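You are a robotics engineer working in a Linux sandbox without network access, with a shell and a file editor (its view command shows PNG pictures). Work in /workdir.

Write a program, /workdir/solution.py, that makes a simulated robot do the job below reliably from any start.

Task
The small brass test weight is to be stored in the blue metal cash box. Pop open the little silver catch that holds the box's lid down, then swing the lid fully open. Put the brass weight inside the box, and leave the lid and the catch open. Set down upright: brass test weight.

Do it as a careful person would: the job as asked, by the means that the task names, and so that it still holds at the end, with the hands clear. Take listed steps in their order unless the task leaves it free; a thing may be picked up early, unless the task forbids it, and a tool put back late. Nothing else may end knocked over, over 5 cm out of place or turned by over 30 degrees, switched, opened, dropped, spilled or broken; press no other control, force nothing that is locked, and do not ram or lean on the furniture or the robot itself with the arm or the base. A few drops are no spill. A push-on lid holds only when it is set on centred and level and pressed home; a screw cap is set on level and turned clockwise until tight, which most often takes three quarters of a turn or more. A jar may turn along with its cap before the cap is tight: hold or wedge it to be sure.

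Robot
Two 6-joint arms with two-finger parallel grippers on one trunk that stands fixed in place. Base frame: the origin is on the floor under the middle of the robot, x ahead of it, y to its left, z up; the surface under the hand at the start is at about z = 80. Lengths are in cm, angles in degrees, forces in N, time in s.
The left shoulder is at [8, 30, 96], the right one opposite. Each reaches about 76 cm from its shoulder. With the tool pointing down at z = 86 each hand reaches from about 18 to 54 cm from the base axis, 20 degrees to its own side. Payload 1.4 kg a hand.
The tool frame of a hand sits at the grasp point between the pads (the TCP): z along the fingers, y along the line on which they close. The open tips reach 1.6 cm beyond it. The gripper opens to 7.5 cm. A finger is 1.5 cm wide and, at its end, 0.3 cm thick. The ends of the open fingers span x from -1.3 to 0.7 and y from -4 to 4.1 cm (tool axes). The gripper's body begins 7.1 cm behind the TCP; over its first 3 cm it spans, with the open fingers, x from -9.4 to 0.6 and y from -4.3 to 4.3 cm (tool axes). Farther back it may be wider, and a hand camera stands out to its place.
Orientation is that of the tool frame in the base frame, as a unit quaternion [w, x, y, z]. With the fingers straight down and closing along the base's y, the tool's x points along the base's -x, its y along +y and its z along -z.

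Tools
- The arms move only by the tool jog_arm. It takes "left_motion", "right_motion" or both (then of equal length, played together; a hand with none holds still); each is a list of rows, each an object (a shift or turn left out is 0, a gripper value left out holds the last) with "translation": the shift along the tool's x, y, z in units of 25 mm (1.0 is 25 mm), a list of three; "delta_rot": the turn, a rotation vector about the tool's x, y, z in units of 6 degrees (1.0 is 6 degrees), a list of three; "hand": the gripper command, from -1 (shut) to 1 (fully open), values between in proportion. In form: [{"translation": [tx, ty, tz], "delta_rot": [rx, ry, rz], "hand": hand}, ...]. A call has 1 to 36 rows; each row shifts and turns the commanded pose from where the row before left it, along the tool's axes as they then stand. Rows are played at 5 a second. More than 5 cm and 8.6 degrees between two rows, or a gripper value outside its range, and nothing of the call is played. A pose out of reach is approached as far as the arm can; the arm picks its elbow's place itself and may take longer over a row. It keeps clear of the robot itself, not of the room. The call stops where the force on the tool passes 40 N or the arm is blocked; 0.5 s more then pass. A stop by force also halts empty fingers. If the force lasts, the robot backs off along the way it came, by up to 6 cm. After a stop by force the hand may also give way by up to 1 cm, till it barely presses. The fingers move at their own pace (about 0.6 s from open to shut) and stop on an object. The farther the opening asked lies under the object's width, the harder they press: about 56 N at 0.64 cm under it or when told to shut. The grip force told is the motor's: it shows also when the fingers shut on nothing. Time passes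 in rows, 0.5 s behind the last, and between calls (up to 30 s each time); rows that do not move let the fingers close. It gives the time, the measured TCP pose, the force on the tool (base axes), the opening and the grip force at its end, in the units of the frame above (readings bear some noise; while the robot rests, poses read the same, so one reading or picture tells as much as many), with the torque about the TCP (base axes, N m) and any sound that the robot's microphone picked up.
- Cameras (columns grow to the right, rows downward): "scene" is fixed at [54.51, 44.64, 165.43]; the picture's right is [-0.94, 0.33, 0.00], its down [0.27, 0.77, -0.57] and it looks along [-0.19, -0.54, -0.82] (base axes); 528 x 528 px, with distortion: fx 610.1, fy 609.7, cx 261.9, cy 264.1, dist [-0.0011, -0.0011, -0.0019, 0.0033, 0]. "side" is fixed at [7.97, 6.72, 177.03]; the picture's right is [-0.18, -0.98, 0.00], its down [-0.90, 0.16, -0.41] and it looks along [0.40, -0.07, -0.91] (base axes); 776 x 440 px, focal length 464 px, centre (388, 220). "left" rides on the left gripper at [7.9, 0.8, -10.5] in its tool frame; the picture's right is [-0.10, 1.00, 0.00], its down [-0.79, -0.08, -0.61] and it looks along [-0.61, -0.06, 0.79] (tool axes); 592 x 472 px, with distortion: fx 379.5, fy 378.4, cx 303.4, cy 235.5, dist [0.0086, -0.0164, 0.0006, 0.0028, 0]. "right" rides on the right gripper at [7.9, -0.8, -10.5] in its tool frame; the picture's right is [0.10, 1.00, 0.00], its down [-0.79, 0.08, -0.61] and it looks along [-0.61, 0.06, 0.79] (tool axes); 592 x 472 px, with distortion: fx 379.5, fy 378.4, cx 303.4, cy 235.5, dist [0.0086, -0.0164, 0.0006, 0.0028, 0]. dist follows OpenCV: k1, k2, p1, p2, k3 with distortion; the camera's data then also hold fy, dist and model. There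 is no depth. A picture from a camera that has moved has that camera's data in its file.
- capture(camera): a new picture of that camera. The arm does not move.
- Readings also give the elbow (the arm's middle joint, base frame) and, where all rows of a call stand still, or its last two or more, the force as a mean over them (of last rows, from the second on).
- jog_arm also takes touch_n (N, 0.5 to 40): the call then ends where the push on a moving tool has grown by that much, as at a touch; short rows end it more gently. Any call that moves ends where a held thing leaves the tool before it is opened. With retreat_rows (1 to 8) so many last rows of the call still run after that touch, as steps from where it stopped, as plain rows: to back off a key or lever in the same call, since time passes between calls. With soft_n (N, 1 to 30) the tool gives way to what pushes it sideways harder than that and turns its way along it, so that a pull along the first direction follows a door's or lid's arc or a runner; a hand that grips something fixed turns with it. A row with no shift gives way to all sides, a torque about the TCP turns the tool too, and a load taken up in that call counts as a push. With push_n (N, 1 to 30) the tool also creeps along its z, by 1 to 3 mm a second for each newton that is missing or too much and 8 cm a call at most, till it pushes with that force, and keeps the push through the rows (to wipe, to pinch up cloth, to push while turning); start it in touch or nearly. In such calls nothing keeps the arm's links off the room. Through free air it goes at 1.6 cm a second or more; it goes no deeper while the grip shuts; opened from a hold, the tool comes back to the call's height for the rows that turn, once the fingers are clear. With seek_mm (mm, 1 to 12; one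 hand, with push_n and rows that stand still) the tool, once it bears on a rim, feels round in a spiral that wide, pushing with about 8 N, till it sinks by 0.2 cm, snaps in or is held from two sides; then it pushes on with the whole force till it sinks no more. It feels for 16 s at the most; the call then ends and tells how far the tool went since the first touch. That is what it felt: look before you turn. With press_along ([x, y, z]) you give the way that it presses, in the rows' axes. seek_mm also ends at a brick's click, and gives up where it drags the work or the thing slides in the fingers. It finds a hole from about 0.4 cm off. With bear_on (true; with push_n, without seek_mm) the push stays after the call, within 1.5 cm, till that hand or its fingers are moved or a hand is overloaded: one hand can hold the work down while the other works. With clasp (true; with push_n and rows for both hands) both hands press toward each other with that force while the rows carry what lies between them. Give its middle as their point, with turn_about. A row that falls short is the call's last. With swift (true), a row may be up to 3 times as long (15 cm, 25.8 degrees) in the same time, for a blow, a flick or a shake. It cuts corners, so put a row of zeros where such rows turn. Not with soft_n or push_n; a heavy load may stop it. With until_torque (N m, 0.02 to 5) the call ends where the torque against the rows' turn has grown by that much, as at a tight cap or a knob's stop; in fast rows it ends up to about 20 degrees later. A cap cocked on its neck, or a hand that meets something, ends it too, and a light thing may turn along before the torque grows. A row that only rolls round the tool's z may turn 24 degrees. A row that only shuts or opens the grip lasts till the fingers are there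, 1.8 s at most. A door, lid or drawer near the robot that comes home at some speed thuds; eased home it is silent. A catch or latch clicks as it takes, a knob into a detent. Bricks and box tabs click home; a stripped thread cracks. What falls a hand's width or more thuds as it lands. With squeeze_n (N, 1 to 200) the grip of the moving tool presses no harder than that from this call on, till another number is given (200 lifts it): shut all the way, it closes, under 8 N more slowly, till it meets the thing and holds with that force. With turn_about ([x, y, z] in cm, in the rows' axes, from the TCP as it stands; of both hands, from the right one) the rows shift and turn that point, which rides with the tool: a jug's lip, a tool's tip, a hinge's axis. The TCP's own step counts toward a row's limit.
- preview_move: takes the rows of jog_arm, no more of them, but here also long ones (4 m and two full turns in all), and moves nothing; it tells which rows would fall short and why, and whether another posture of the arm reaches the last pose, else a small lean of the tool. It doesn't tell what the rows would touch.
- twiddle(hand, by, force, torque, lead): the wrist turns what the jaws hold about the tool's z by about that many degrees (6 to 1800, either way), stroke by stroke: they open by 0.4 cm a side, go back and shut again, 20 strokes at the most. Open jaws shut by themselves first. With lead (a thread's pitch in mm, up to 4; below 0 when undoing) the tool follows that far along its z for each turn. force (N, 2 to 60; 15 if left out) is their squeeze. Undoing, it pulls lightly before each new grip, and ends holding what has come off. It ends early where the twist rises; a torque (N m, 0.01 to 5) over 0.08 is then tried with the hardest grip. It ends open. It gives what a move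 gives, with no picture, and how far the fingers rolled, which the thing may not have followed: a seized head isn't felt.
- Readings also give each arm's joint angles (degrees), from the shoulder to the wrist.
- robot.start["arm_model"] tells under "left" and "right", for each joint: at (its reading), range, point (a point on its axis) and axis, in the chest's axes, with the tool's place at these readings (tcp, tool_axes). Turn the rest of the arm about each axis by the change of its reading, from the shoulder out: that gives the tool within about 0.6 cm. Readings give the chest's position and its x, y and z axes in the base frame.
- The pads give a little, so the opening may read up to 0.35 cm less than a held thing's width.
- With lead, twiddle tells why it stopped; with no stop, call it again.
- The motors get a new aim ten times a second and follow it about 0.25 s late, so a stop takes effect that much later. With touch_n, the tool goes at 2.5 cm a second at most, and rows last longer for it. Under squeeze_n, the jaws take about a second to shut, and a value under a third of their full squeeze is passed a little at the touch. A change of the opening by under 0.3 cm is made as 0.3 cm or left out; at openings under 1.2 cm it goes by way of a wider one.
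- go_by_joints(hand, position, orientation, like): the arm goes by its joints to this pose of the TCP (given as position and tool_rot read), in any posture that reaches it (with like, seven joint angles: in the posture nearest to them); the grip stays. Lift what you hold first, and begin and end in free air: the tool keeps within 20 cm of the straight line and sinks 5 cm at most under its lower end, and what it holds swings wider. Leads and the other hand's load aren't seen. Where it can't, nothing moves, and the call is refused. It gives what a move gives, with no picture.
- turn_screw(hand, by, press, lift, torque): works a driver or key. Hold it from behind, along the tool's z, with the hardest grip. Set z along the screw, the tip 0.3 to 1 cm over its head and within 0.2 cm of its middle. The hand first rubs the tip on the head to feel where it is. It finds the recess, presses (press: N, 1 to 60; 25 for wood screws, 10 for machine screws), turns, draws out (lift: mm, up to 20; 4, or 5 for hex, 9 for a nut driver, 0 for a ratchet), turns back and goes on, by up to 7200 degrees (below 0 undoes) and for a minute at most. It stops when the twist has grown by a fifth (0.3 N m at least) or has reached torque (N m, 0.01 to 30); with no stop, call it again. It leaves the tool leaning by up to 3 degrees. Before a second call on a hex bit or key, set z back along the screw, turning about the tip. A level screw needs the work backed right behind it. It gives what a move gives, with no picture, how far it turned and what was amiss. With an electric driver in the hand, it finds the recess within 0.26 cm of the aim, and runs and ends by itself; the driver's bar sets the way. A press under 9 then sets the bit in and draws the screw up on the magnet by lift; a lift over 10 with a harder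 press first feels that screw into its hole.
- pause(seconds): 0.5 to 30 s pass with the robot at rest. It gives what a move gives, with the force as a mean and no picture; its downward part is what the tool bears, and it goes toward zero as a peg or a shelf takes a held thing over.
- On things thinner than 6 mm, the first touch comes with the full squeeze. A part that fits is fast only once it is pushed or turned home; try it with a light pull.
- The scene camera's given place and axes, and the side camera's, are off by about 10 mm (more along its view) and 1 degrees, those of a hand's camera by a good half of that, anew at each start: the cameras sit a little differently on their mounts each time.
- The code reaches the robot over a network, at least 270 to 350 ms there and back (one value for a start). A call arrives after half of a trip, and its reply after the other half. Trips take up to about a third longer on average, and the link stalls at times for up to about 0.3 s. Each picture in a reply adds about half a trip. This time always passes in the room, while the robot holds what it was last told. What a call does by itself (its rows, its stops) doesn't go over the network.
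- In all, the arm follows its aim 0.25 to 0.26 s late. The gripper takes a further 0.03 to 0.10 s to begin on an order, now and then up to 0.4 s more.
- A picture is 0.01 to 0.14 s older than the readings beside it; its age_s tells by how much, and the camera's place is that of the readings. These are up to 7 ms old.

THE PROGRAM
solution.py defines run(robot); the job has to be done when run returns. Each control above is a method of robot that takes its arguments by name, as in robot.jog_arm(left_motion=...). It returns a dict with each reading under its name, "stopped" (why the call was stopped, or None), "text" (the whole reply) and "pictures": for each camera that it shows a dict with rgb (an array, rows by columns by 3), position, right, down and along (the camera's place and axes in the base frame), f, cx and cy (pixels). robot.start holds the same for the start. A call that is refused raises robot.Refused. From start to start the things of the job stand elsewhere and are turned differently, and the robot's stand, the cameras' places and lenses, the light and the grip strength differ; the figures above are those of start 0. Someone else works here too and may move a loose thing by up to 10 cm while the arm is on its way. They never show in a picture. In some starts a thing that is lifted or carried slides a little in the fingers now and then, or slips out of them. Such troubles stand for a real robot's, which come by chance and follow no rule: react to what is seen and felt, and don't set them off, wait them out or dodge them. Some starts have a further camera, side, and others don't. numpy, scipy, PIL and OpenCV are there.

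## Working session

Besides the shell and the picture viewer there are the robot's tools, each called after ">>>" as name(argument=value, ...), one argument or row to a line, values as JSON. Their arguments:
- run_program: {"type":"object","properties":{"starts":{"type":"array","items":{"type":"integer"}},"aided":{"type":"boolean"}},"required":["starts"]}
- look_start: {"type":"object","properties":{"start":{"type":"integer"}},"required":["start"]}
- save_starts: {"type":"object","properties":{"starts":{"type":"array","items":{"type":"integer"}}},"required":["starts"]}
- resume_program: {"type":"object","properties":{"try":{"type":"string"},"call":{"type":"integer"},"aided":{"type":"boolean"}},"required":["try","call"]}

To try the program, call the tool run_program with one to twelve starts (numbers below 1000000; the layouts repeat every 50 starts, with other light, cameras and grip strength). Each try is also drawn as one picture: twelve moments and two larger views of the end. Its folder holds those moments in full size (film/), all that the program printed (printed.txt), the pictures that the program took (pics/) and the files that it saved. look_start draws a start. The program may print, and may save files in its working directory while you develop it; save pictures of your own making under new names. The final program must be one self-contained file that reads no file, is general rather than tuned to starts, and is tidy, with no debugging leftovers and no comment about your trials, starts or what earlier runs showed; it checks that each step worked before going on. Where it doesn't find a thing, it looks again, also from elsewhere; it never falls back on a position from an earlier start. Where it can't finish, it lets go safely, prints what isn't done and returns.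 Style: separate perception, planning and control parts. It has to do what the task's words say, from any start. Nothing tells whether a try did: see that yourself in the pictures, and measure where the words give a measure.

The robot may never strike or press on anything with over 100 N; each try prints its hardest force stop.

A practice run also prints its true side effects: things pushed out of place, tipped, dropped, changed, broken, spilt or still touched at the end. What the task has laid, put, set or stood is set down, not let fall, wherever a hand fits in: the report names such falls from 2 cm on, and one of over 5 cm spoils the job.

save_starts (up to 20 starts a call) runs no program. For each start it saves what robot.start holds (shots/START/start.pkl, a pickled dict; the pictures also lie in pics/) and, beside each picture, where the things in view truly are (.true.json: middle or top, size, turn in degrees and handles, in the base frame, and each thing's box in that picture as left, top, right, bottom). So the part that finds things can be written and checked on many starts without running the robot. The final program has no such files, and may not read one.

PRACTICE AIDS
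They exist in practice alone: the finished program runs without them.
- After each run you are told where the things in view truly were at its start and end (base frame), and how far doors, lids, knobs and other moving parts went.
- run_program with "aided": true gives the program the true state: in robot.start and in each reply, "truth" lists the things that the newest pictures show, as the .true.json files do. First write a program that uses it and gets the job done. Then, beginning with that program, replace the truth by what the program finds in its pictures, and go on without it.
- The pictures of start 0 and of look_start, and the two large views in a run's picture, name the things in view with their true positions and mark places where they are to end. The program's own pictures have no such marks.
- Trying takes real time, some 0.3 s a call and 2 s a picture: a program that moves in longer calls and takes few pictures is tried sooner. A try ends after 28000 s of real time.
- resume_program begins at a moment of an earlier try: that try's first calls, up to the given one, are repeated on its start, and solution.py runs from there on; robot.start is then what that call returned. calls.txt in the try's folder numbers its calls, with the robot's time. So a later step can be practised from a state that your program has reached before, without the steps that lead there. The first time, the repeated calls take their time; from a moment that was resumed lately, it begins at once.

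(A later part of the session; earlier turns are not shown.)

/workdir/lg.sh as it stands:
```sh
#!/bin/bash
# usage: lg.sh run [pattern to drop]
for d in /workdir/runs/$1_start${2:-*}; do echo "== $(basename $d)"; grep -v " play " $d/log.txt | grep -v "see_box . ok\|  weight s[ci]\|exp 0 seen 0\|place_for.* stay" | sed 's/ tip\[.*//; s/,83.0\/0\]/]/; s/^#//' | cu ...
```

```bash
cd /workdir; wc -l src/*.py; ./lg.sh 014 | head -150
```

```text
   358 src/a_geometry.py
   662 src/b_perception.py
   198 src/c_planning.py
   118 src/d_catch.py
   213 src/e_lid.py
   231 src/f_weight.py
   161 src/g_control.py
   395 src/h_job.py
  2336 total
== 014_start2
10 find_box True [  41.03   -9.97 -108.64] lid0.0 edge28.5 home[0.0,0] T[c0.0 l-0.0 b42.1,-10.2,-108.0 w54.4,11.5]
40 read_catch exp 45 seen 52 (14.6) asp2.0 -> 52 T[c53.8 l-0.0 b42.0,-10.4,-108.0 w54.4,11.5]
40 push_catch right -2.8 40-40
67 read_catch exp 80 seen 78 (13.0) asp2.0 -> 78 T[c80.0 l-0.0 b43.3,-9.9,-111.0 w54.4,11.5]
67 push_catch right -1.0 80-80
102 swing left w0.0 legs2 -1.2 T[c80.0 l105.0 b43.5,-10.2,-110.0 w54.4,11.5]
104 open_lid 105.0 home[1.7,2] T[c80.0 l105.0 b43.5,-10.2,-110.0 w54.4,11.5]
107  weight left 0.96 [53.96 11.54 82.61] up1
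109  weight left 0.93 [53.96 11.53 82.81] up1
118 pick_up l p-18 -0.7 [53.63 12.02] w3.81 strain[ 0.07 -1.93 -1.3  -0.76  0.01  0.09] T[c80.0 l105.0 b43.5,-10.2,-110.0 w52.3,11.7,89.8/0]
119  load 0.89 shift[ 0.08 -0.01 -0.54] turn[ 0.   -0.39  0.  ] T[c80.0 l105.0 b43.5,-10.2,-110.0 w52.3,11.7,89.8/0]
124  load 0.96 shift[-0.23 -0.03 -0.13] turn[ 0.    1.97 -0.  ] T[c80.0 l105.0 b43.5,-10.2,-110.0 w42.5,-8.4,93.5/22]
144  weight left 0.92 [42.61 -9.5  82.75] up1
144 put_down l p-18 -0.3 [42.25 -9.19] T[c80.0 l105.0 b43.5,-10.2,-110.0 w42.8,-9.0,83.3/0]
145 PRINT The weight stands in the open box. T[c80.0 l105.0 b43.5,-10.2,-110.0 w42.8,-9.0,83.3/0]
END calls 145 t267.6 cpu49 real348 T[c80.0 l105.0 b43.5,-10.2,-110.0 w42.8,-9.0,83.3/0]
== 014_start26
10 find_box True [ 58.52 -16.43   5.26] lid0.0 edge35.0 home[0.0,0] T[c0.0 l-0.0 b58.7,-15.4,6.0 w42.8,16.7]
42 read_catch exp 40 seen 42 (17.1) asp2.0 -> 42 T[c41.4 l-0.0 b58.7,-15.4,6.0 w42.8,16.7]
42 push_catch right -2.3 37-40
46 see_box r BAD s0.45 c0.39 d0.64 sur1.0 box[ 57.73 -15.66   5.78] lid0.0
77 read_catch exp 80 seen 80 (13.5) asp2.0 -> 80 T[c80.0 l-0.0 b58.7,-15.4,6.0 w42.8,16.7]
77 push_catch right -1.0 80-80
112 swing right w0.0 legs2 -0.5 T[c80.0 l105.0 b58.7,-15.3,6.0 w42.8,16.7]
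114 open_lid 105.0 home[0.6,0] T[c80.0 l105.0 b58.7,-15.3,6.0 w42.8,16.7]
117  weight right 0.96 [42.33 17.36 82.88] up1
119  weight right 0.91 [42.95 17.58 83.04] up1
131 pick_up r p-30 -0.8 [43.28 15.66] w3.84 strain[-0.3  -2.75  0.05 -2.45  0.08 -0.17] T[c80.0 l105.0 b58.7,-15.3,6.0 w41.0,14.9,89.3/0]
132  load 0.91 shift[-0.05  0.1  -0.08] turn[0.   0.83 0.  ] T[c80.0 l105.0 b58.7,-15.3,6.0 w41.0,14.9,89.3/0]
136  load 0.88 shift[-0.05  0.05 -0.1 ] turn[-0.   -0.35 -0.  ] T[c80.0 l105.0 b58.7,-15.3,6.0 w56.7,-18.7,93.6/16]
154  weight right 0.92 [ 57.3  -15.72  82.54] up1
154 put_down r p-30 -1.1 [ 57.02 -16.36] T[c80.0 l105.0 b58.7,-15.3,6.0 w57.6,-16.2,83.3/0]
155 PRINT The weight stands in the open box. T[c80.0 l105.0 b58.7,-15.3,6.0 w57.6,-16.2,83.3/0]
END calls 155 t249.2 cpu45 real335 T[c80.0 l105.0 b58.7,-15.3,6.0 w57.6,-16.2,83.3/0]
== 014_start4
10 find_box True [64.83  4.27 11.25] lid0.0 edge41.8 home[0.0,0] T[c0.0 l-0.0 b63.4,2.5,11.0 w54.6,33.2]
40 read_catch exp 29 seen 50 (10.1) asp2.0 -> 50 T[c51.7 l-0.0 b63.4,2.5,11.0 w54.6,33.2]
40 push_catch right -2.5 40-40
70 read_catch exp 80 seen 80 (12.4) asp2.0 -> 80 T[c80.0 l-0.0 b63.4,2.5,11.0 w54.6,33.2]
70 push_catch right -0.7 80-80
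104 swing right w0.0 legs2 -0.3 T[c80.0 l105.0 b63.4,2.7,11.0 w54.6,33.2]
106 open_lid 105.0 home[0.3,1] T[c80.0 l105.0 b63.4,2.7,11.0 w54.6,33.2]
112  weight left 0.90 [54.37 34.48 82.74] up1
114  weight left 0.91 [54.34 34.2  83.02] up1
123 pick_up l p-42 -1.1 [55.67 35.05] w3.86 strain[ 0.1  -2.02 -0.61 -2.51  1.44  0.29] T[c80.0 l105.0 b63.4,2.7,11.0 w51.4,30.1,90.3/0]
124  load 0.92 shift[-0.04 -0.01 -0.52] turn[-0.  1.  0.] T[c80.0 l105.0 b63.4,2.7,11.0 w51.4,30.1,90.3/0]
131  load 0.92 shift[ 0.01 -0.04 -0.64] turn[ 0.   -0.54 -0.  ] T[c80.0 l105.0 b63.4,2.7,11.0 w57.7,1.4,92.8/2]
150  weight left 0.89 [60.41  1.54 82.83] up1
150 put_down l p-42 -2.1 [59.94  2.  ] T[c80.0 l105.0 b63.4,2.7,11.0 w60.1,1.3,83.3/0]
151 PRINT The weight stands in the open box. T[c80.0 l105.0 b63.4,2.7,11.0 w60.1,1.3,83.3/0]
END calls 151 t283.0 cpu58 real390 T[c80.0 l105.0 b63.4,2.7,11.0 w60.1,1.3,83.3/0]
== 014_start7
10 find_box True [ 50.59 -17.57 -37.16] lid0.0 edge38.6 home[0.0,0] T[c0.0 l-0.0 b52.1,-16.7,-37.0 w42.8,17.9]
15 read_catch exp 0 seen 2 (12.1) asp2.0 -> 2 T[c0.0 l-0.0 b52.1,-16.7,-37.0 w42.8,17.9]
41 read_catch exp 45 seen 56 (11.3) asp2.0 -> 56 T[c55.3 l-0.0 b52.1,-16.7,-37.0 w42.8,17.9]
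41 push_catch right -2.0 37-40
68 read_catch exp 80 seen 78 (15.5) asp2.0 -> 78 T[c80.0 l-0.0 b52.3,-16.4,-37.0 w42.8,17.9]
68 push_catch right -1.0 80-80
98 swing right w0.0 legs2 -0.4 T[c80.0 l105.0 b52.3,-16.4,-37.0 w42.8,17.9]
100 open_lid 105.0 home[0.6,0] T[c80.0 l105.0 b52.3,-16.4,-37.0 w42.8,17.9]
103  weight right 0.96 [42.51 19.34 83.28] up1
105  weight right 0.95 [42.15 18.9  83.52] up1
118 pick_up r p-30 -0.7 [41.19 17.15] w3.83 strain[ 0.04 -1.96 -0.94 -2.38 -0.2   0.02] T[c80.0 l105.0 b52.3,-16.4,-37.0 w41.5,16.4,90.5/3]
119  load 0.92 shift[-0.98  0.01 -0.23] turn[-0.    1.65  0.  ] T[c80.0 l105.0 b52.3,-16.4,-37.0 w41.5,16.4,90.4/3]
119 put_down r p-30 -0.9 [ 58.02 -21.35] T[c80.0 l105.0 b52.3,-16.4,-37.0 w41.5,16.4,90.4/3]
120  load 0.95 shift[-0.16 -0.01  0.02] turn[ 0.   -1.57 -0.  ] T[c80.0 l105.0 b52.3,-16.4,-37.0 w41.5,16.4,90.4/3]
127  load 0.91 shift[0.27 0.01 0.98] turn[ 0.    0.24 -0.  ] T[c80.0 l105.0 b52.3,-16.4,-37.0 w56.3,-20.7,92.3/7]
127 put_down r p-32 -2.2 [ 57.41 -22.15] T[c80.0 l105.0 b52.3,-16.4,-37.0 w56.3,-20.7,92.3/7]
128  load 0.94 shift[-0.07  0.    0.23] turn[ 0.   -0.92 -0.  ] T[c80.0 l105.0 b52.3,-16.4,-37.0 w56.3,-20.7,92.3/7]
135  load 0.93 shift[-0.23  0.02  0.63] turn[-0.    4.41  0.  ] T[c80.0 l105.0 b52.3,-16.4,-37.0 w50.5,-18.0,92.6/4]
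151  weight right 0.92 [ 54.29 -15.1   82.54] up1
153  weight right 0.92 [ 54.08 -15.27  82.8 ] up1
153 put_down r p-32 -0.5 [ 52.99 -15.61] T[c80.0 l105.0 b52.3,-16.4,-37.0 w53.6,-15.6,83.3/0]
154 PRINT The weight stands in the open box. T[c80.0 l105.0 b52.3,-16.4,-37.0 w53.6,-15.6,83.3/0]
END calls 154 t265.3 cpu52 real373 T[c80.0 l105.0 b52.3,-16.4,-37.0 w53.6,-15.6,83.3/0]
```

```bash
cd /workdir; cat src/a_geometry.py src/b_perception.py
```

```text
"""Opens the cash box's catch and lid and stands the brass test weight inside it.

The file has four parts: geometry (frames and shapes), perception, planning and control.
Lengths are in cm and angles in degrees. The box frame has its origin under the middle of the
box, x to the right of someone who faces the catch, y toward the hinge and z up.
"""
import copy
import itertools
import math

import cv2
import numpy as np
from scipy.ndimage import map_coordinates
from scipy.spatial.distance import cdist
from scipy.spatial.transform import Rotation

# ======================================================================================
# Geometry
# ======================================================================================

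SIDES = ("left", "right")
X, Y, Z = np.eye(3)


def unit(v):
    v = np.asarray(v, float)
    return v / np.maximum(np.linalg.norm(v, axis=-1, keepdims=True), 1e-12)


def norm(v):
    return np.linalg.norm(v, axis=-1)


def rotation(vector):
    """Rotation matrices for rotation vectors in degrees."""
    vector = np.asarray(vector, float)
    matrices = Rotation.from_rotvec(np.radians(vector.reshape(-1, 3))).as_matrix()
    return matrices.reshape(vector.shape[:-1] + (3, 3))


def rotation_vector(matrix):
    vectors = np.degrees(Rotation.from_matrix(matrix.reshape(-1, 3, 3)).as_rotvec())
    return vectors.reshape(matrix.shape[:-2] + (3,))


def turn(axis, degrees):
    return rotation(np.asarray(degrees, float)[..., None] * axis)


def pose(R=np.eye(3), p=(0.0, 0.0, 0.0)):
    R, p = np.asarray(R, float), np.asarray(p, float)
    T = np.zeros(np.broadcast_shapes(R.shape[:-2], p.shape[:-1]) + (4, 4))
    T[..., :3, :3], T[..., :3, 3], T[..., 3, 3] = R, p, 1.0
    return T


def rotate(R, v):
    return (R @ np.asarray(v, float)[..., None])[..., 0]


def inverse(T):
    R = np.swapaxes(T[..., :3, :3], -1, -2)
    return pose(R, -rotate(R, T[..., :3, 3]))


def apply(T, points):
    """Points (..., n, 3) moved by the poses T (..., 4, 4)."""
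    return np.asarray(points, float) @ np.swapaxes(T[..., :3, :3], -1, -2) + T[..., None, :3, 3]


def at(T, point):
    """One point moved by the poses T."""
    return rotate(T[..., :3, :3], point) + T[..., :3, 3]


def shifted(T, shift):
    return pose(T[..., :3, :3], T[..., :3, 3] + shift)


def holding(R, local, point):
    """The pose with rotation R that has its own point `local` at `point`."""
    return pose(R, np.asarray(point, float) - rotate(R, local))


def turn_about(point, axis, degrees):
    return holding(turn(axis, degrees), point, point)


def nudge(T, change, centre):
    """T shifted by change[:3] and turned by change[3:] about a point, all in its outer frame."""
    change = np.asarray(change, float)
    return holding(rotation(change[..., 3:]), centre, centre + change[..., :3]) @ T


def blend(A, B, share):
    """Poses on the straight way from A to B."""
    share = np.asarray(share, float)[..., None]
    spin = rotation_vector(A[:3, :3].T @ B[:3, :3])
    return pose(A[:3, :3] @ rotation(share * spin), A[:3, 3] + share * (B[:3, 3] - A[:3, 3]))


def line(A, B, step=1.0, angle=4.0):
    """Poses from A (left out) to B, at most `step` and `angle` apart."""
    spin = norm(rotation_vector(A[:3, :3].T @ B[:3, :3]))
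    count = max(1, math.ceil(max(norm(B[:3, 3] - A[:3, 3]) / step, spin / angle)))
    return blend(A, B, np.arange(1, count + 1) / count)


def through(poses, step=0.5):
    """Closely spaced poses on straight ways through some poses."""
    return np.concatenate([[poses[0]]] + [line(A, B, step) for A, B in zip(poses, poses[1:])])


def heading(T):
    return math.degrees(math.atan2(T[1, 0], T[0, 0]))


def wrap(degrees):
    return (degrees + 180.0) % 360.0 - 180.0


def grid(*axes):
    return np.stack(np.meshgrid(*axes, indexing="ij"), -1).reshape(-1, len(axes)).astype(float)


def scatter(count, *ranges):
    low, high = np.array(ranges, float).T
    return np.random.default_rng(count).uniform(low, high, (count, len(ranges)))


def evolve(judge, seeds, spread, rounds=6, size=240):
    """Improves the best of the seeds by random changes. Returns the best numbers and their score."""
    random = np.random.default_rng(0)
    crowd, scores = seeds, judge(seeds)
    for number in range(rounds):
        best = np.argsort(-scores)[:max(3, size // (6 + 4 * number))]
        changes = random.normal(size=(size, crowd.shape[1])) * spread * 0.15 ** (number / rounds)
        children = crowd[random.choice(best, size)] + changes * (random.random(changes.shape) < 0.6)
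        crowd, scores = np.r_[crowd[best], children], np.r_[scores[best], judge(children)]
    return crowd[scores.argmax()], scores.max()


class Block:
    """A cuboid between two corners of a frame."""

    def __init__(self, low, high, frame=np.eye(4)):
        self.low, self.high, self.frame = np.array(low, float), np.array(high, float), frame
        self.middle, self.half = (self.low + self.high) / 2, (self.high - self.low) / 2

    def moved(self, T):
        return Block(self.low, self.high, T @ self.frame)

    def grown(self, margin):
        return Block(self.low - margin, self.high + margin, self.frame)

    def corners(self):
        return apply(self.frame, grid(*zip(self.low, self.high)))

    def distance(self, points):
        """Signed distance of points (..., 3) from the surface."""
        back = inverse(self.frame)
        local = back[:3, :3] @ points.reshape(-1, 3).T + (back[:3, 3] - self.middle)[:, None]
        beyond = np.abs(local) - self.half[:, None]
        outside = np.sqrt((np.maximum(beyond, 0.0) ** 2).sum(0))
        return (outside + np.minimum(beyond.max(0), 0.0)).reshape(points.shape[:-1])

    def hides(self, eye, points, slack=0.15):
        """Whether the block lies between the eye and the points."""
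        back = inverse(self.frame)
        origin = at(back, eye)
        ray = apply(back, points) - origin
        ray = np.where(np.abs(ray) < 1e-9, 1e-9, ray)
        a, b = (self.low - origin) / ray, (self.high - origin) / ray
        enter, leave = np.minimum(a, b).max(-1), np.maximum(a, b).min(-1)
        return (enter < leave) & (leave > 0) & (enter < 1 - slack / norm(ray))


# ---- The cash box and the weight ----

BODY = Block((-12, -8, 0), (12, 8, 7.5))
LID = Block((-12, -8, 7.52), (12, 8, 8.15))
SHUT_BOX = Block((-12, -8, 0), (12, 8, 8.15))
TAB = Block((4.05, -7.35, 8.15), (9.0, -6.7, 10.0))
PIN = Block((-0.28, -9.27, 7.55), (0.28, -8.0, 8.02))
HOOK_ARM = Block((-1.2, -8.9, 4.0), (-0.55, -8.35, 8.2))
HOOK_BAR = Block((-1.2, -8.9, 8.2), (0.7, -8.35, 8.85))
HUB = Block((-0.75, -8.87, 4.05), (0.75, -8.1, 5.5))
WING = Block((-0.37, -10.48, 3.45), (0.37, -8.87, 6.15))
CATCH = (HOOK_ARM, HOOK_BAR, HUB, WING)
CATCH_PIVOT = np.array([0.0, -8.5, 4.8])
HINGE = np.array([0.0, 8.0, 7.8])
CATCH_OPEN, LID_OPEN = 80.0, 105.0
WALL, FLOOR = 0.4, 0.3
WALLS = (Block((-12, -8, 0), (12, WALL - 8, 7.5)), Block((-12, 8 - WALL, 0), (12, 8, 7.5)),
         Block((-12, -8, 0), (WALL - 12, 8, 7.5)), Block((12 - WALL, -8, 0), (12, 8, 7.5)))
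INSIDE = Block((WALL - 12, WALL - 8, FLOOR), (12 - WALL, 8 - WALL, 7.5))
WEIGHT = Block((-1.95, -1.95, 0), (1.95, 1.95, 6.1))
WEIGHT_RADIUS, WEIGHT_CORE = 1.95, np.array([0.0, 0.0, 2.6])
# The weight's body, neck and knob, each as rings of a radius at a height.
WEIGHT_RINGS = (((1.95, 0.05), (1.95, 4.0), (0.7, 4.7)), ((0.65, 4.7), (0.65, 5.4)), ((0.7, 5.2), (1.2, 5.6), (1.15, 6.1)))


def lid_frame(degrees):
    return turn_about(HINGE, -X, degrees)


def catch_frame(degrees):
    return turn_about(CATCH_PIVOT, -Y, degrees)


def standing(place):
    """Poses of the weight that stands upright at places on a surface."""
    return pose(p=place)


def lying(place, direction):
    """Poses of the weight that lies at places on a surface, with its knob toward a direction."""
    return holding(turn(Z, direction) @ turn(Y, 90.0), WEIGHT_CORE, np.asarray(place, float) + WEIGHT_RADIUS * Z)


def rest_change(before, after):
    """The shift, and for a lying weight the turn on its surface, that takes it from one pose at rest to another."""
    headings = [math.degrees(math.atan2(T[1, 2], T[0, 2])) for T in (before, after)]
    spin = headings[1] - headings[0] if max(before[2, 2], after[2, 2]) < 0.5 else 0.0
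    return holding(turn(Z, spin), at(before, WEIGHT_CORE), at(after, WEIGHT_CORE))


def is_in_box(weight, box):
    return BODY.distance(at(inverse(box) @ weight, WEIGHT_CORE)) < 0


# ---- The robot ----

TIP = np.array([0.1, 0.0, 1.55])
FULL_WIDTH = 7.5
# Sections through a finger: z, then the x of its slanted side, then its thickness.
FINGER = np.array([(1.55, -0.45, 0.28), (0.2, -1.75, 0.52), (-1.1, -2.95, 0.78), (-3.0, -4.7, 1.55),
                   (-4.95, -6.7, 2.35), (-6.0, -9.2, 2.4), (-7.1, -9.2, 2.4)])
FINGER_BACK = 0.7


def chain(a, b, radius, spacing=None):
    """Spheres (x, y, z, r) along a line."""
    a, b = np.array(a, float), np.array(b, float)
    count = math.ceil(norm(b - a) / (spacing or 0.8 * radius)) + 1
    return np.c_[np.linspace(a, b, count), np.full(count, radius)]


def finger_points(width):
    """Points (x, y, z, 0) on the surface of both fingers, dense near the tips."""
    points = []
    for z in (1.55, 1.1, 0.6, 0.1, -0.5, -1.1, -2.0, -3.0, -4.0, -4.95, -6.0, -7.1):
        slant, thick = (np.interp(-z, -FINGER[:, 0], FINGER[:, k]) for k in (1, 2))
        count = min(5, 2 + int((FINGER_BACK - slant) / 0.9))
        for x in np.linspace(slant, FINGER_BACK, count):
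            for y in (width / 2 + thick,) + ((width / 2,) if width > 1.0 else ()):
                points += [(x, y, z, 0.0), (x, -y, z, 0.0)]
    return np.array(points)


def fingertip_skin(spacing=0.33, length=4.4):
    """Points all over the ends of the shut fingers, with a small allowance."""
    points = []
    for z in np.arange(TIP[2], TIP[2] - length, -spacing):
        slant, thick = (np.interp(-z, -FINGER[:, 0], FINGER[:, k]) + more for k, more in ((1, -0.2), (2, 0.08)))
        xs = np.linspace(slant, FINGER_BACK, min(8, 2 + round((FINGER_BACK - slant) / spacing / 1.5)))
        ys = np.linspace(-thick, thick, 2 + round(1.5 * thick / spacing))[1:-1]
        points += [(x, y, z) for x in xs for y in (-thick, thick)] + [(x, y, z) for x in xs[[0, -1]] for y in ys]
    return np.array(points)


SKIN = fingertip_skin()
HAND_SPHERES = np.concatenate(
    [chain((x, -4.0, -8.3), (x, 4.0, -8.3), 1.4, 2.0) for x in (-0.7, -3.2, -5.7, -8.1)]
    + [chain((-4.4, 0, -11), (-4.4, 0, -14), 3.1), chain((-8.2, 0, -11), (-8.2, 0, -11), 1.9),
       chain((-1.5, 0, -12.7), (8.0, 0, -11.5), 1.0, 1.3), chain((8.7, 0, -11.6), (8.7, 0, -11.6), 2.2)])
WRIST_SPHERES = np.concatenate([chain((-6.3, 0, 7.4), (0.3, 0, 7.4), 3.6), chain((-4.8, 0, 4), (-4.8, 0, 4), 2.6),
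                                chain((0, -1, 0), (0, 1, 0), 3.4), chain((0, 0, 3), (0, 0, 3), 3.0)])
FOREARM_SPHERES = np.concatenate([chain((-5.8, 0, 6), (-5.8, 0, 24.5), 3.5), chain((0, -1.6, 0), (0, 1.6, 0), 3.6),
                                  chain((-6, -1.6, 5), (-6, 1.6, 5), 4.0)])
UPPER_ARM_SPHERES = chain((0, 0, 12), (0, 0, 24), 3.6)
MOVING_JOINTS = [0, 1, 3, 4, 5, 6]


class Arm:
    """Kinematics and shape of one arm, in the base frame. Joint vectors hold the readings of the six moving joints."""

    def __init__(self, start, side):
        model = start["arm_model"][side]
        chest = pose(np.array(start["chest axes"], float).T, start["chest position"])
        axes = np.array(model["axis"], float)[MOVING_JOINTS] @ chest[:3, :3].T
        points = apply(chest, np.array(model["point"], float)[MOVING_JOINTS])
        tcp = at(chest, model["tcp"])
        for j in range(5, -1, -1):
            back = turn_about(points[j], unit(axes[j]), -model["at"][MOVING_JOINTS[j]])
            axes[j + 1:] = axes[j + 1:] @ back[:3, :3].T
            points[j + 1:] = apply(back, points[j + 1:])
            tcp = at(back, tcp)
        self.side = side
        self.limits = np.array(model["range"], float)[MOVING_JOINTS]
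        self.sign = np.sign(axes[0, 2])
        self.base = np.array([points[0, 0], points[0, 1], points[1, 2]])
        self.shoulder = points[1, 0] - points[0, 0]
        self.upper = points[2, 2] - points[1, 2]
        self.fore = (points[3] - points[2]) * (1, 0, 1)
        self.straight = -math.degrees(math.atan2(self.fore[0], self.fore[2]))
        self.wrist = points[4, 2] - points[3, 2]
        self.reach = np.array([tcp[0] - points[5, 0], 0.0, abs(tcp[1] - points[4, 1])])
        self.offsets, self.seat = np.zeros(6), np.eye(4)

    def corrected(self, errors):
        """The same arm with six joint offsets, and a shift and a turn of the whole arm."""
        arm = copy.copy(self)
        arm.offsets, arm.seat = errors[:6], nudge(np.eye(4), errors[6:], self.base)
        return arm

    def frames(self, q):
        """Frames of the upper arm, forearm, wrist and tool."""
        q = np.moveaxis(q + self.offsets, -1, 0)
        upper = self.seat @ pose(turn(Z, self.sign * q[0]), self.base) @ pose(turn(Y, q[1]), self.shoulder * X)
        fore = upper @ pose(turn(Y, q[2]), self.upper * Z)
        wrist = fore @ pose(turn(Y, q[3]), self.fore)
        R = turn(X, self.sign * (q[4] - 90.0)) @ turn(Z, self.sign * q[5])
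        return upper, fore, wrist, wrist @ pose(R, self.wrist * Z + rotate(R, self.reach))

    def tool(self, q):
        return self.frames(q)[3]

    def solve(self, T):
        """Joints for tool poses, and the room left to the nearest limit (below 0: out of reach)."""
        T = inverse(self.seat) @ T
        centre = at(T, -self.reach) - self.base
        yaw = np.degrees(np.arctan2(centre[..., 1], centre[..., 0]))
        R = turn(Z, -yaw) @ T[..., :3, :3]
        pitch = np.degrees(np.arctan2(R[..., 0, 2], R[..., 2, 2]))
        pitch = (pitch + 60.0) % 360.0 - 60.0
        lean = -np.degrees(np.arcsin(np.clip(R[..., 1, 2], -1, 1)))
        rest = turn(X, -lean) @ turn(Y, -pitch) @ R
        roll = np.degrees(np.arctan2(rest[..., 1, 0], rest[..., 0, 0]))
        out = norm(centre[..., :2]) - self.shoulder - self.wrist * np.sin(np.radians(pitch))
        up = centre[..., 2] - self.wrist * np.cos(np.radians(pitch))
        fore, span = norm(self.fore), np.hypot(out, up)
        cosine = (span ** 2 - self.upper ** 2 - fore ** 2) / (2 * self.upper * fore)
        bend = np.arccos(np.clip(cosine, -1, 1))
        shoulder = np.degrees(np.arctan2(out, up) - np.arctan2(fore * np.sin(bend), self.upper + fore * np.cos(bend)))
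        elbow = np.degrees(bend) + self.straight
        q = np.stack([self.sign * yaw, shoulder, elbow, pitch - shoulder - elbow,
                      90.0 + self.sign * lean, self.sign * roll], -1) - self.offsets
        room = np.minimum(q - self.limits[:, 0], self.limits[:, 1] - q).min(-1)
        return q, np.minimum(room, 8.0 * (self.upper + fore - span))

    def spheres(self, q, width):
        """Centres (..., n, 3) and radii (n) that cover the arm; the fingers' points come first."""
        upper, fore, wrist, tool = self.frames(q)
< truncated lines 355-739 >
...ATCH_ANGLES:
        outline = block_outline([block.moved(catch_frame(angle)) for block in (HOOK_ARM, HOOK_BAR, WING)], eye, 0.12,
                                others + (HUB.moved(catch_frame(angle)),))
        pixels, normals = outline.in_picture(view, relative)
        counts = view.shows(pixels) & ~view.nearest(taken, pixels)
        pixels = pixels + shifts[:, None]
        across, along = (norm(view.nearest(view.colour, pixels + step) - view.nearest(view.colour, pixels - step))
                         for step in (1.3 * normals, 1.3 * normals[:, ::-1] * (-1, 1)))
        across = np.clip((across - along) / 0.25, 0, 1)
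        scores = ((across - 0.25) * counts * np.where(outline.rim, 1.0, 0.5)).sum(-1) * 0.12
        evidence.append((scores - 0.04 * (shifts ** 2).sum(-1)).max())
    return np.array(evidence) * min(1.0, 0.25 + catch_aspect(eye))


def catch_aspect(eyes):
    """How well eyes in the box's frame can tell the catch's angle: 0 from its edge, 1 from aslant, 2 from its front."""
    front = -unit(eyes - CATCH_PIVOT - 2.0 * Z + 0.5 * Y)[..., 1]
    return np.minimum(np.abs(front) / 0.35, 1.0) + np.clip(front / 0.6, 0.0, 1.0)


def counter_edge(views, cameras, box):
    """How far ahead of the robot the light counter begins against the dark floor; at the latest, it does at the box."""
    ahead, across = box[0, 3] + np.arange(-32.0, -3.0, 0.5), np.arange(-35.0, 45.0)
    points, steps = grid(ahead, across, (TABLE,)).reshape(len(ahead), -1, 3), 0.0
    for view, camera in zip(views, cameras):
        near, far = (view.project(points + shift * X, inverse(camera)) for shift in (-1.5, 1.5))
        step = view.nearest(view.colour[..., 2], far) - view.nearest(view.colour[..., 2], near)
        steps = steps + (np.clip(step, -0.8, 0.8) * view.shows(near) * view.shows(far)).sum(-1)
    steps = np.convolve(steps, np.ones(5) / 5, "same")
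    return ahead[steps.argmax()] if steps.max() > 6.0 else apply(box, BODY.corners())[:, 0].min()


def brass_map(view):
    """From 0 to 1, how much each pixel looks like brass."""
    red, green, blue = np.moveaxis(view.colour, -1, 0)
    yellow = np.clip(((red + green) / 2 - blue - 0.08) / 0.25, 0, 1)
    return yellow * np.clip(np.minimum(0.62 - (red - green), red - green + 0.25) / 0.12, 0, 1) * view.free


class WeightMatcher:
    """Tells how well poses of the weight, near a point in the camera's frame, cover the brass in a picture."""

    PARTS = [np.array([(r * math.cos(a), r * math.sin(a), z) for r, z in rings for a in np.radians(np.arange(0, 360, 20))])
             for rings in WEIGHT_RINGS]
    SIZE, REACH = 96, 6.5

    def __init__(self, view, centre, hiders):
        self.view, self.middle = view, view.project(centre)
        self.step = 2 * self.REACH * view.focal[0] / norm(centre) / (centre[2] / norm(centre)) ** 1.5 / self.SIZE
        offsets = (grid(*[np.arange(self.SIZE)] * 2)[:, ::-1] - self.SIZE / 2) * self.step
        pixels = self.middle + offsets
        shown = view.shows(pixels)
        brass = view.nearest(brass_map(view), pixels) * shown
        points = view.rays(pixels) * norm(centre)
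        for block in hiders:
            shown &= ~block.hides(np.zeros(3), points) | (brass > 0.5)
        self.shown, self.brass = shown.astype(np.float32), (brass * shown).astype(np.float32)

    def cover(self, poses):
        """For each pose, the pixels that the weight covers."""
        masks = np.zeros((len(poses), self.SIZE, self.SIZE), np.uint8)
        for part in self.PARTS:
            corners = ((self.view.project(part, poses) - self.middle) / self.step + self.SIZE / 2) * 16
            for mask, points in zip(masks, np.rint(corners).astype(np.int32)):
                cv2.fillConvexPoly(mask, cv2.convexHull(points), 1, shift=4)
        return masks.reshape(len(poses), -1).astype(np.float32)

    def match(self, poses):
        """1 where the weight covers all the brass and nothing else; what is hidden counts for little."""
        masks = self.cover(poses)
        shown = masks @ self.shown
        return 2 * (masks @ self.brass) / (shown + self.brass.sum() + 0.08 * (masks.sum(-1) - shown) + 1.0)

    def fit(self, place, spread, loose):
        """The best pose that `place` makes of some numbers, and its match. Numbers cost the less the looser they are."""
        def judge(numbers):
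            return self.match(place(numbers)) - 0.01 * ((numbers / loose) ** 2).sum(-1)

        seeds = scatter(300, *[(-2 * width, 2 * width) for width in spread])
        numbers, score = evolve(judge, seeds, 0.4 * np.array(spread), rounds=7, size=90)
        return place(numbers[None])[0], score


def find_weight(view, camera, box, lid, allowed, bias):
    """Looks for the weight at points that a function allows. Returns its pose and match.

    It is taken to stand unless lying matches better by `bias`.
    """
    back, best = inverse(camera), (None, 0.0)
    hiders = [block.moved(back @ box) for block in solid_parts(lid)]
    blobs = cv2.morphologyEx((brass_map(view) > 0.5).astype(np.uint8), cv2.MORPH_CLOSE, np.ones((5, 5), np.uint8))
    _, _, sizes, middles = cv2.connectedComponentsWithStats(blobs)
    rays = view.rays(middles) @ camera[:3, :3].T
    ranges = (camera[2, 3] - TABLE - 2.8) / np.maximum(-rays[:, 2], 0.05)
    points = camera[:3, 3] + ranges[:, None] * rays
    shares = sizes[:, cv2.CC_STAT_AREA] * (ranges / view.focal[0]) ** 2 / 20.0
    likely = np.flatnonzero((shares > 0.15) & (shares < 4.0) & allowed(points))
    for index in sorted(likely, key=lambda index: abs(math.log(shares[index])))[:4]:
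        matcher = WeightMatcher(view, at(back, points[index]), hiders)
        inside = BODY.distance(at(inverse(box), points[index])) < 0
        foot = np.array([points[index, 0], points[index, 1], TABLE + FLOOR * inside])
        upright = matcher.fit(lambda x: back @ standing(foot + x), (1.0, 1.0, 0.3), (20, 20, 0.7))
        toppled = matcher.fit(lambda x: back @ lying(foot + x[:, :3], x[:, 3]), (0.6, 0.6, 0.3, 90), (20, 20, 0.7, 1e6))
        relative, score = upright if upright[1] > toppled[1] - bias else toppled
        if score > best[1]:
            best = (camera @ relative, score)
    return best


def find_load(view, mount, grasp):
    """The pose of the tool in the frame of the weight that it holds, starting from a guess, and the match."""
    guess, back = inverse(grasp), inverse(mount)
    centre = at(guess, WEIGHT_CORE)
    matcher = WeightMatcher(view, at(back, centre), ())
    relative, score = matcher.fit(lambda x: back @ nudge(guess, np.c_[x[:, :3], 0 * x[:, 3], x[:, 3], 0 * x[:, 3]], centre),
                                  (0.5, 0.1, 0.5, 8.0), (0.7, 0.2, 0.7, 10.0))
    return inverse(mount @ relative), score


class Tracker:
    """A Kalman filter over the box's place, the errors of the arms' readings and those of the fixed cameras."""

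    ARM_SPREAD = (0.4, 0.8, 0.6, 1.8, 1.0, 2.0, 0.5, 0.4, 0.5, 0.4, 0.6, 0.1)
    ARM_DRIFT = np.array([0.0, 0.0, 0.0, 0.4, 0.3, 0.4, 0.15, 0.15, 0.15, 0.0, 0.0, 0.0])
    CAMERA_SPREAD = (1.0, 1.0, 1.3, 0.8, 0.8, 0.8)
    FIT_ERROR = np.array([0.03, 0.03, 0.03, 0.12, 0.12, 0.12])

    def __init__(self, arms, fixed):
        self.arms, self.fixed, self.mounts, self.last_joints = arms, fixed, {}, {}
        spreads, self.slots = [1.0, 1.0, 1.0], {"box": slice(0, 3)}
        for name in list(arms) + list(fixed):
            spread = self.ARM_SPREAD if name in arms else self.CAMERA_SPREAD
            self.slots[name] = slice(len(spreads), len(spreads) + len(spread))
            spreads += spread
        self.state, self.covariance = np.zeros(len(spreads)), np.diag(spreads) ** 2

    def box(self, state=None):
        x, y, yaw = (self.state if state is None else state)[:3]
        return pose(turn(Z, yaw), (x, y, TABLE))

    def arm(self, side, state=None):
        return self.arms[side].corrected((self.state if state is None else state)[self.slots[side]].copy())

    def camera(self, name, joints=None, state=None):
        if name in self.arms:
            return self.arm(name, state).tool(joints) @ self.mounts[name]
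        errors = (self.state if state is None else state)[self.slots[name]]
        return nudge(self.fixed[name], errors, self.fixed[name][:3, 3])

    def loosen(self, name, spread):
        self.covariance[self.slots[name], self.slots[name]] += np.diag(spread) ** 2

    def put_box(self, box, spread=(2.0, 2.0, 3.0)):
        self.state[:3] = box[0, 3], box[1, 3], heading(box)
        self.covariance[:3, :] = self.covariance[:, :3] = 0.0
        self.loosen("box", spread)

    def move_box(self, move):
        """Takes the box to a pose in its present frame."""
        self.state[:3] += np.r_[self.box()[:2, :3] @ move[:3, 3], heading(move)]

    def observe(self, view, lids, catch=None, doubt=(0.0, 0.0, 0.0)):
        """Fits the box at some lid angles, and takes in the best fit if it is good. Returns it and its lid angle.

        `doubt` tells how far the box may have been moved meanwhile.
        """
        name, joints = view.name, view.joints
        if name in self.arms:
            moved = norm(joints - self.last_joints.get(name, joints))
            self.loosen(name, self.ARM_DRIFT * min(1.0, 0.2 + moved / 60))
            self.last_joints[name] = joints
        covariance = self.covariance.copy()
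        covariance[:3, :3] += np.diag(doubt) ** 2
        states = self.state + np.r_[[np.zeros(len(self.state))], 1e-3 * np.eye(len(self.state))]
        cameras = np.array([inverse(self.box(state)) @ self.camera(name, joints, state) for state in states])
        changes = cameras[1:] @ inverse(cameras[0])
        slopes = np.c_[at(changes, BODY.middle) - BODY.middle, rotation_vector(changes[:, :3, :3])].T / 1e-3
        expected = slopes @ covariance @ slopes.T + np.diag(self.FIT_ERROR) ** 2
        fit, lid = max(((fit_box(view, cameras[0], expected, lid, box_fittings(lid, catch)), lid) for lid in lids),
                       key=lambda pair: pair[0].merit)
        fit.surprise = math.sqrt(fit.change @ np.linalg.solve(expected, fit.change))
        if fit.is_good():
            gain = covariance @ slopes.T @ np.linalg.inv(expected)
            self.state += gain @ fit.change
            self.covariance = covariance - gain @ (expected - fit.covariance) @ gain.T
        return fit, lid


class Scene:
    """What is known of the things, and how pictures correct it.

    `home` is the place where the box belongs, in the box's frame: only the robot's own pushes take it from there.
    `seen_catch` is the catch's angle where it is sure enough to help in fitting the box.
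    """

    GOOD_MATCH = 0.62

    def __init__(self, tracker):
        self.tracker, self.edge, self.facing_sure = tracker, None, False
        self.catch, self.seen_catch, self.lid = 0.0, 0.0, 0.0
        self.home, self.touched_at = np.eye(4), None
        self.weight, self.dropped = None, False

    @property
    def box(self):
        return self.tracker.box()

    def camera(self, view):
        return self.tracker.camera(view.name, view.joints)

    def is_near_home(self, shift, spin):
        return norm(self.home[:3, 3]) < shift and abs(heading(self.home)) < spin

    def note_touch(self):
        """From now till it is seen again, the box's moves are the robot's doing."""
        if self.touched_at is None:
            self.touched_at = self.box

    def note_seen(self):
        if self.touched_at is not None:
            self.home, self.touched_at = inverse(self.box) @ self.touched_at @ self.home, None

    def find_box(self, views):
        """Looks for the box anywhere in some pictures. Returns whether it is found."""
        found = []
        for lid in (self.lid, LID_OPEN if self.lid < 50 else 0.0, 70.0, 35.0):
            found += [(view, lid) + search_box(view, self.camera(view), lid) for view in views]
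            _, lid, box, fit = max(found, key=lambda entry: entry[3].merit)
            if self.catch < 20 or fit.merit > 2.2:
                break
        if not fit.is_good():
            return False
        if lid < 1:
            votes = [facing_evidence(view, fit.relative) * np.sign(other[:3, 0] @ box[:3, 0])
                     for view, angle, other, fit in found if angle < 1 and fit.is_good() and norm((other - box)[:3, 3]) < 7]
            facing = box[:3, 0] @ self.box[:3, 0] if self.facing_sure else sum(votes)
            box = box @ pose(turn(Z, 180.0 * (facing < 0)))
        lids = LID_ANGLES if self.touched_at is not None and self.catch >= 20 else (lid,)
        self.tracker.put_box(box)
        self.lid = max((self.tracker.observe(view, lids) for view in views), key=lambda pair: pair[0].merit)[1]
        self.note_seen()
        if self.edge is None:
            self.edge = counter_edge(views, [self.camera(view) for view in views], self.box)
        return True

    def see_box(self, view, lids=None, doubt=(0.05, 0.05, 0.2)):
        """Corrects the box's pose, and the lid's angle among some, from a hand camera's picture. Returns the fit."""
        view.cover_brass()
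        for spread in (doubt, (1.5, 1.5, 4.0), (4.0, 4.0, 8.0)):
            fit, lid = self.tracker.observe(view, lids or (self.lid,), self.seen_catch, spread)
            if fit.is_good():
                self.lid = lid
                self.note_seen()
                break
        if not self.facing_sure and self.lid < 1 and fit.support > 0.5:
            self.facing_sure = True
            if facing_evidence(view, fit.relative) < 0:
                self.tracker.state[2] += 180.0
        return fit

    def read_catch(self, view, fit):
        """Weighs a picture against the angle that the catch is expected at."""
        evidence = catch_evidence(view, fit.relative, self.lid)
        self.catch = CATCH_ANGLES[(evidence - np.minimum(((CATCH_ANGLES - self.catch) / 25) ** 2, 1.5)).argmax()]
        self.seen_catch = self.catch if evidence.max() > 4 else None

    def find_weight(self, views):
        """Looks for the weight anywhere on the free part of the counter or in the box. Returns whether it is found."""
        def allowed(points):
            return (points[:, 0] > self.edge - 4) & (points[:, 0] < self.edge + 38) & (np.abs(points[:, 1]) < 60)

        weight, match = max((find_weight(view, self.camera(view), self.box, self.lid, allowed, 0.03 if self.dropped else 0.2)
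                             for view in views), key=lambda pair: pair[1])
        self.weight = weight if match > self.GOOD_MATCH else None
        return self.weight is not None

    def see_weight(self, view, reach=12.0):
        """The weight's pose near where it was, from a hand camera's picture, or None."""
        centre = at(self.weight, WEIGHT_CORE)
        weight, match = find_weight(view, self.camera(view), self.box, self.lid,
                                    lambda points: norm(points - centre) < reach, 0.01 if self.dropped else 0.1)
        return weight if match > self.GOOD_MATCH else None
```

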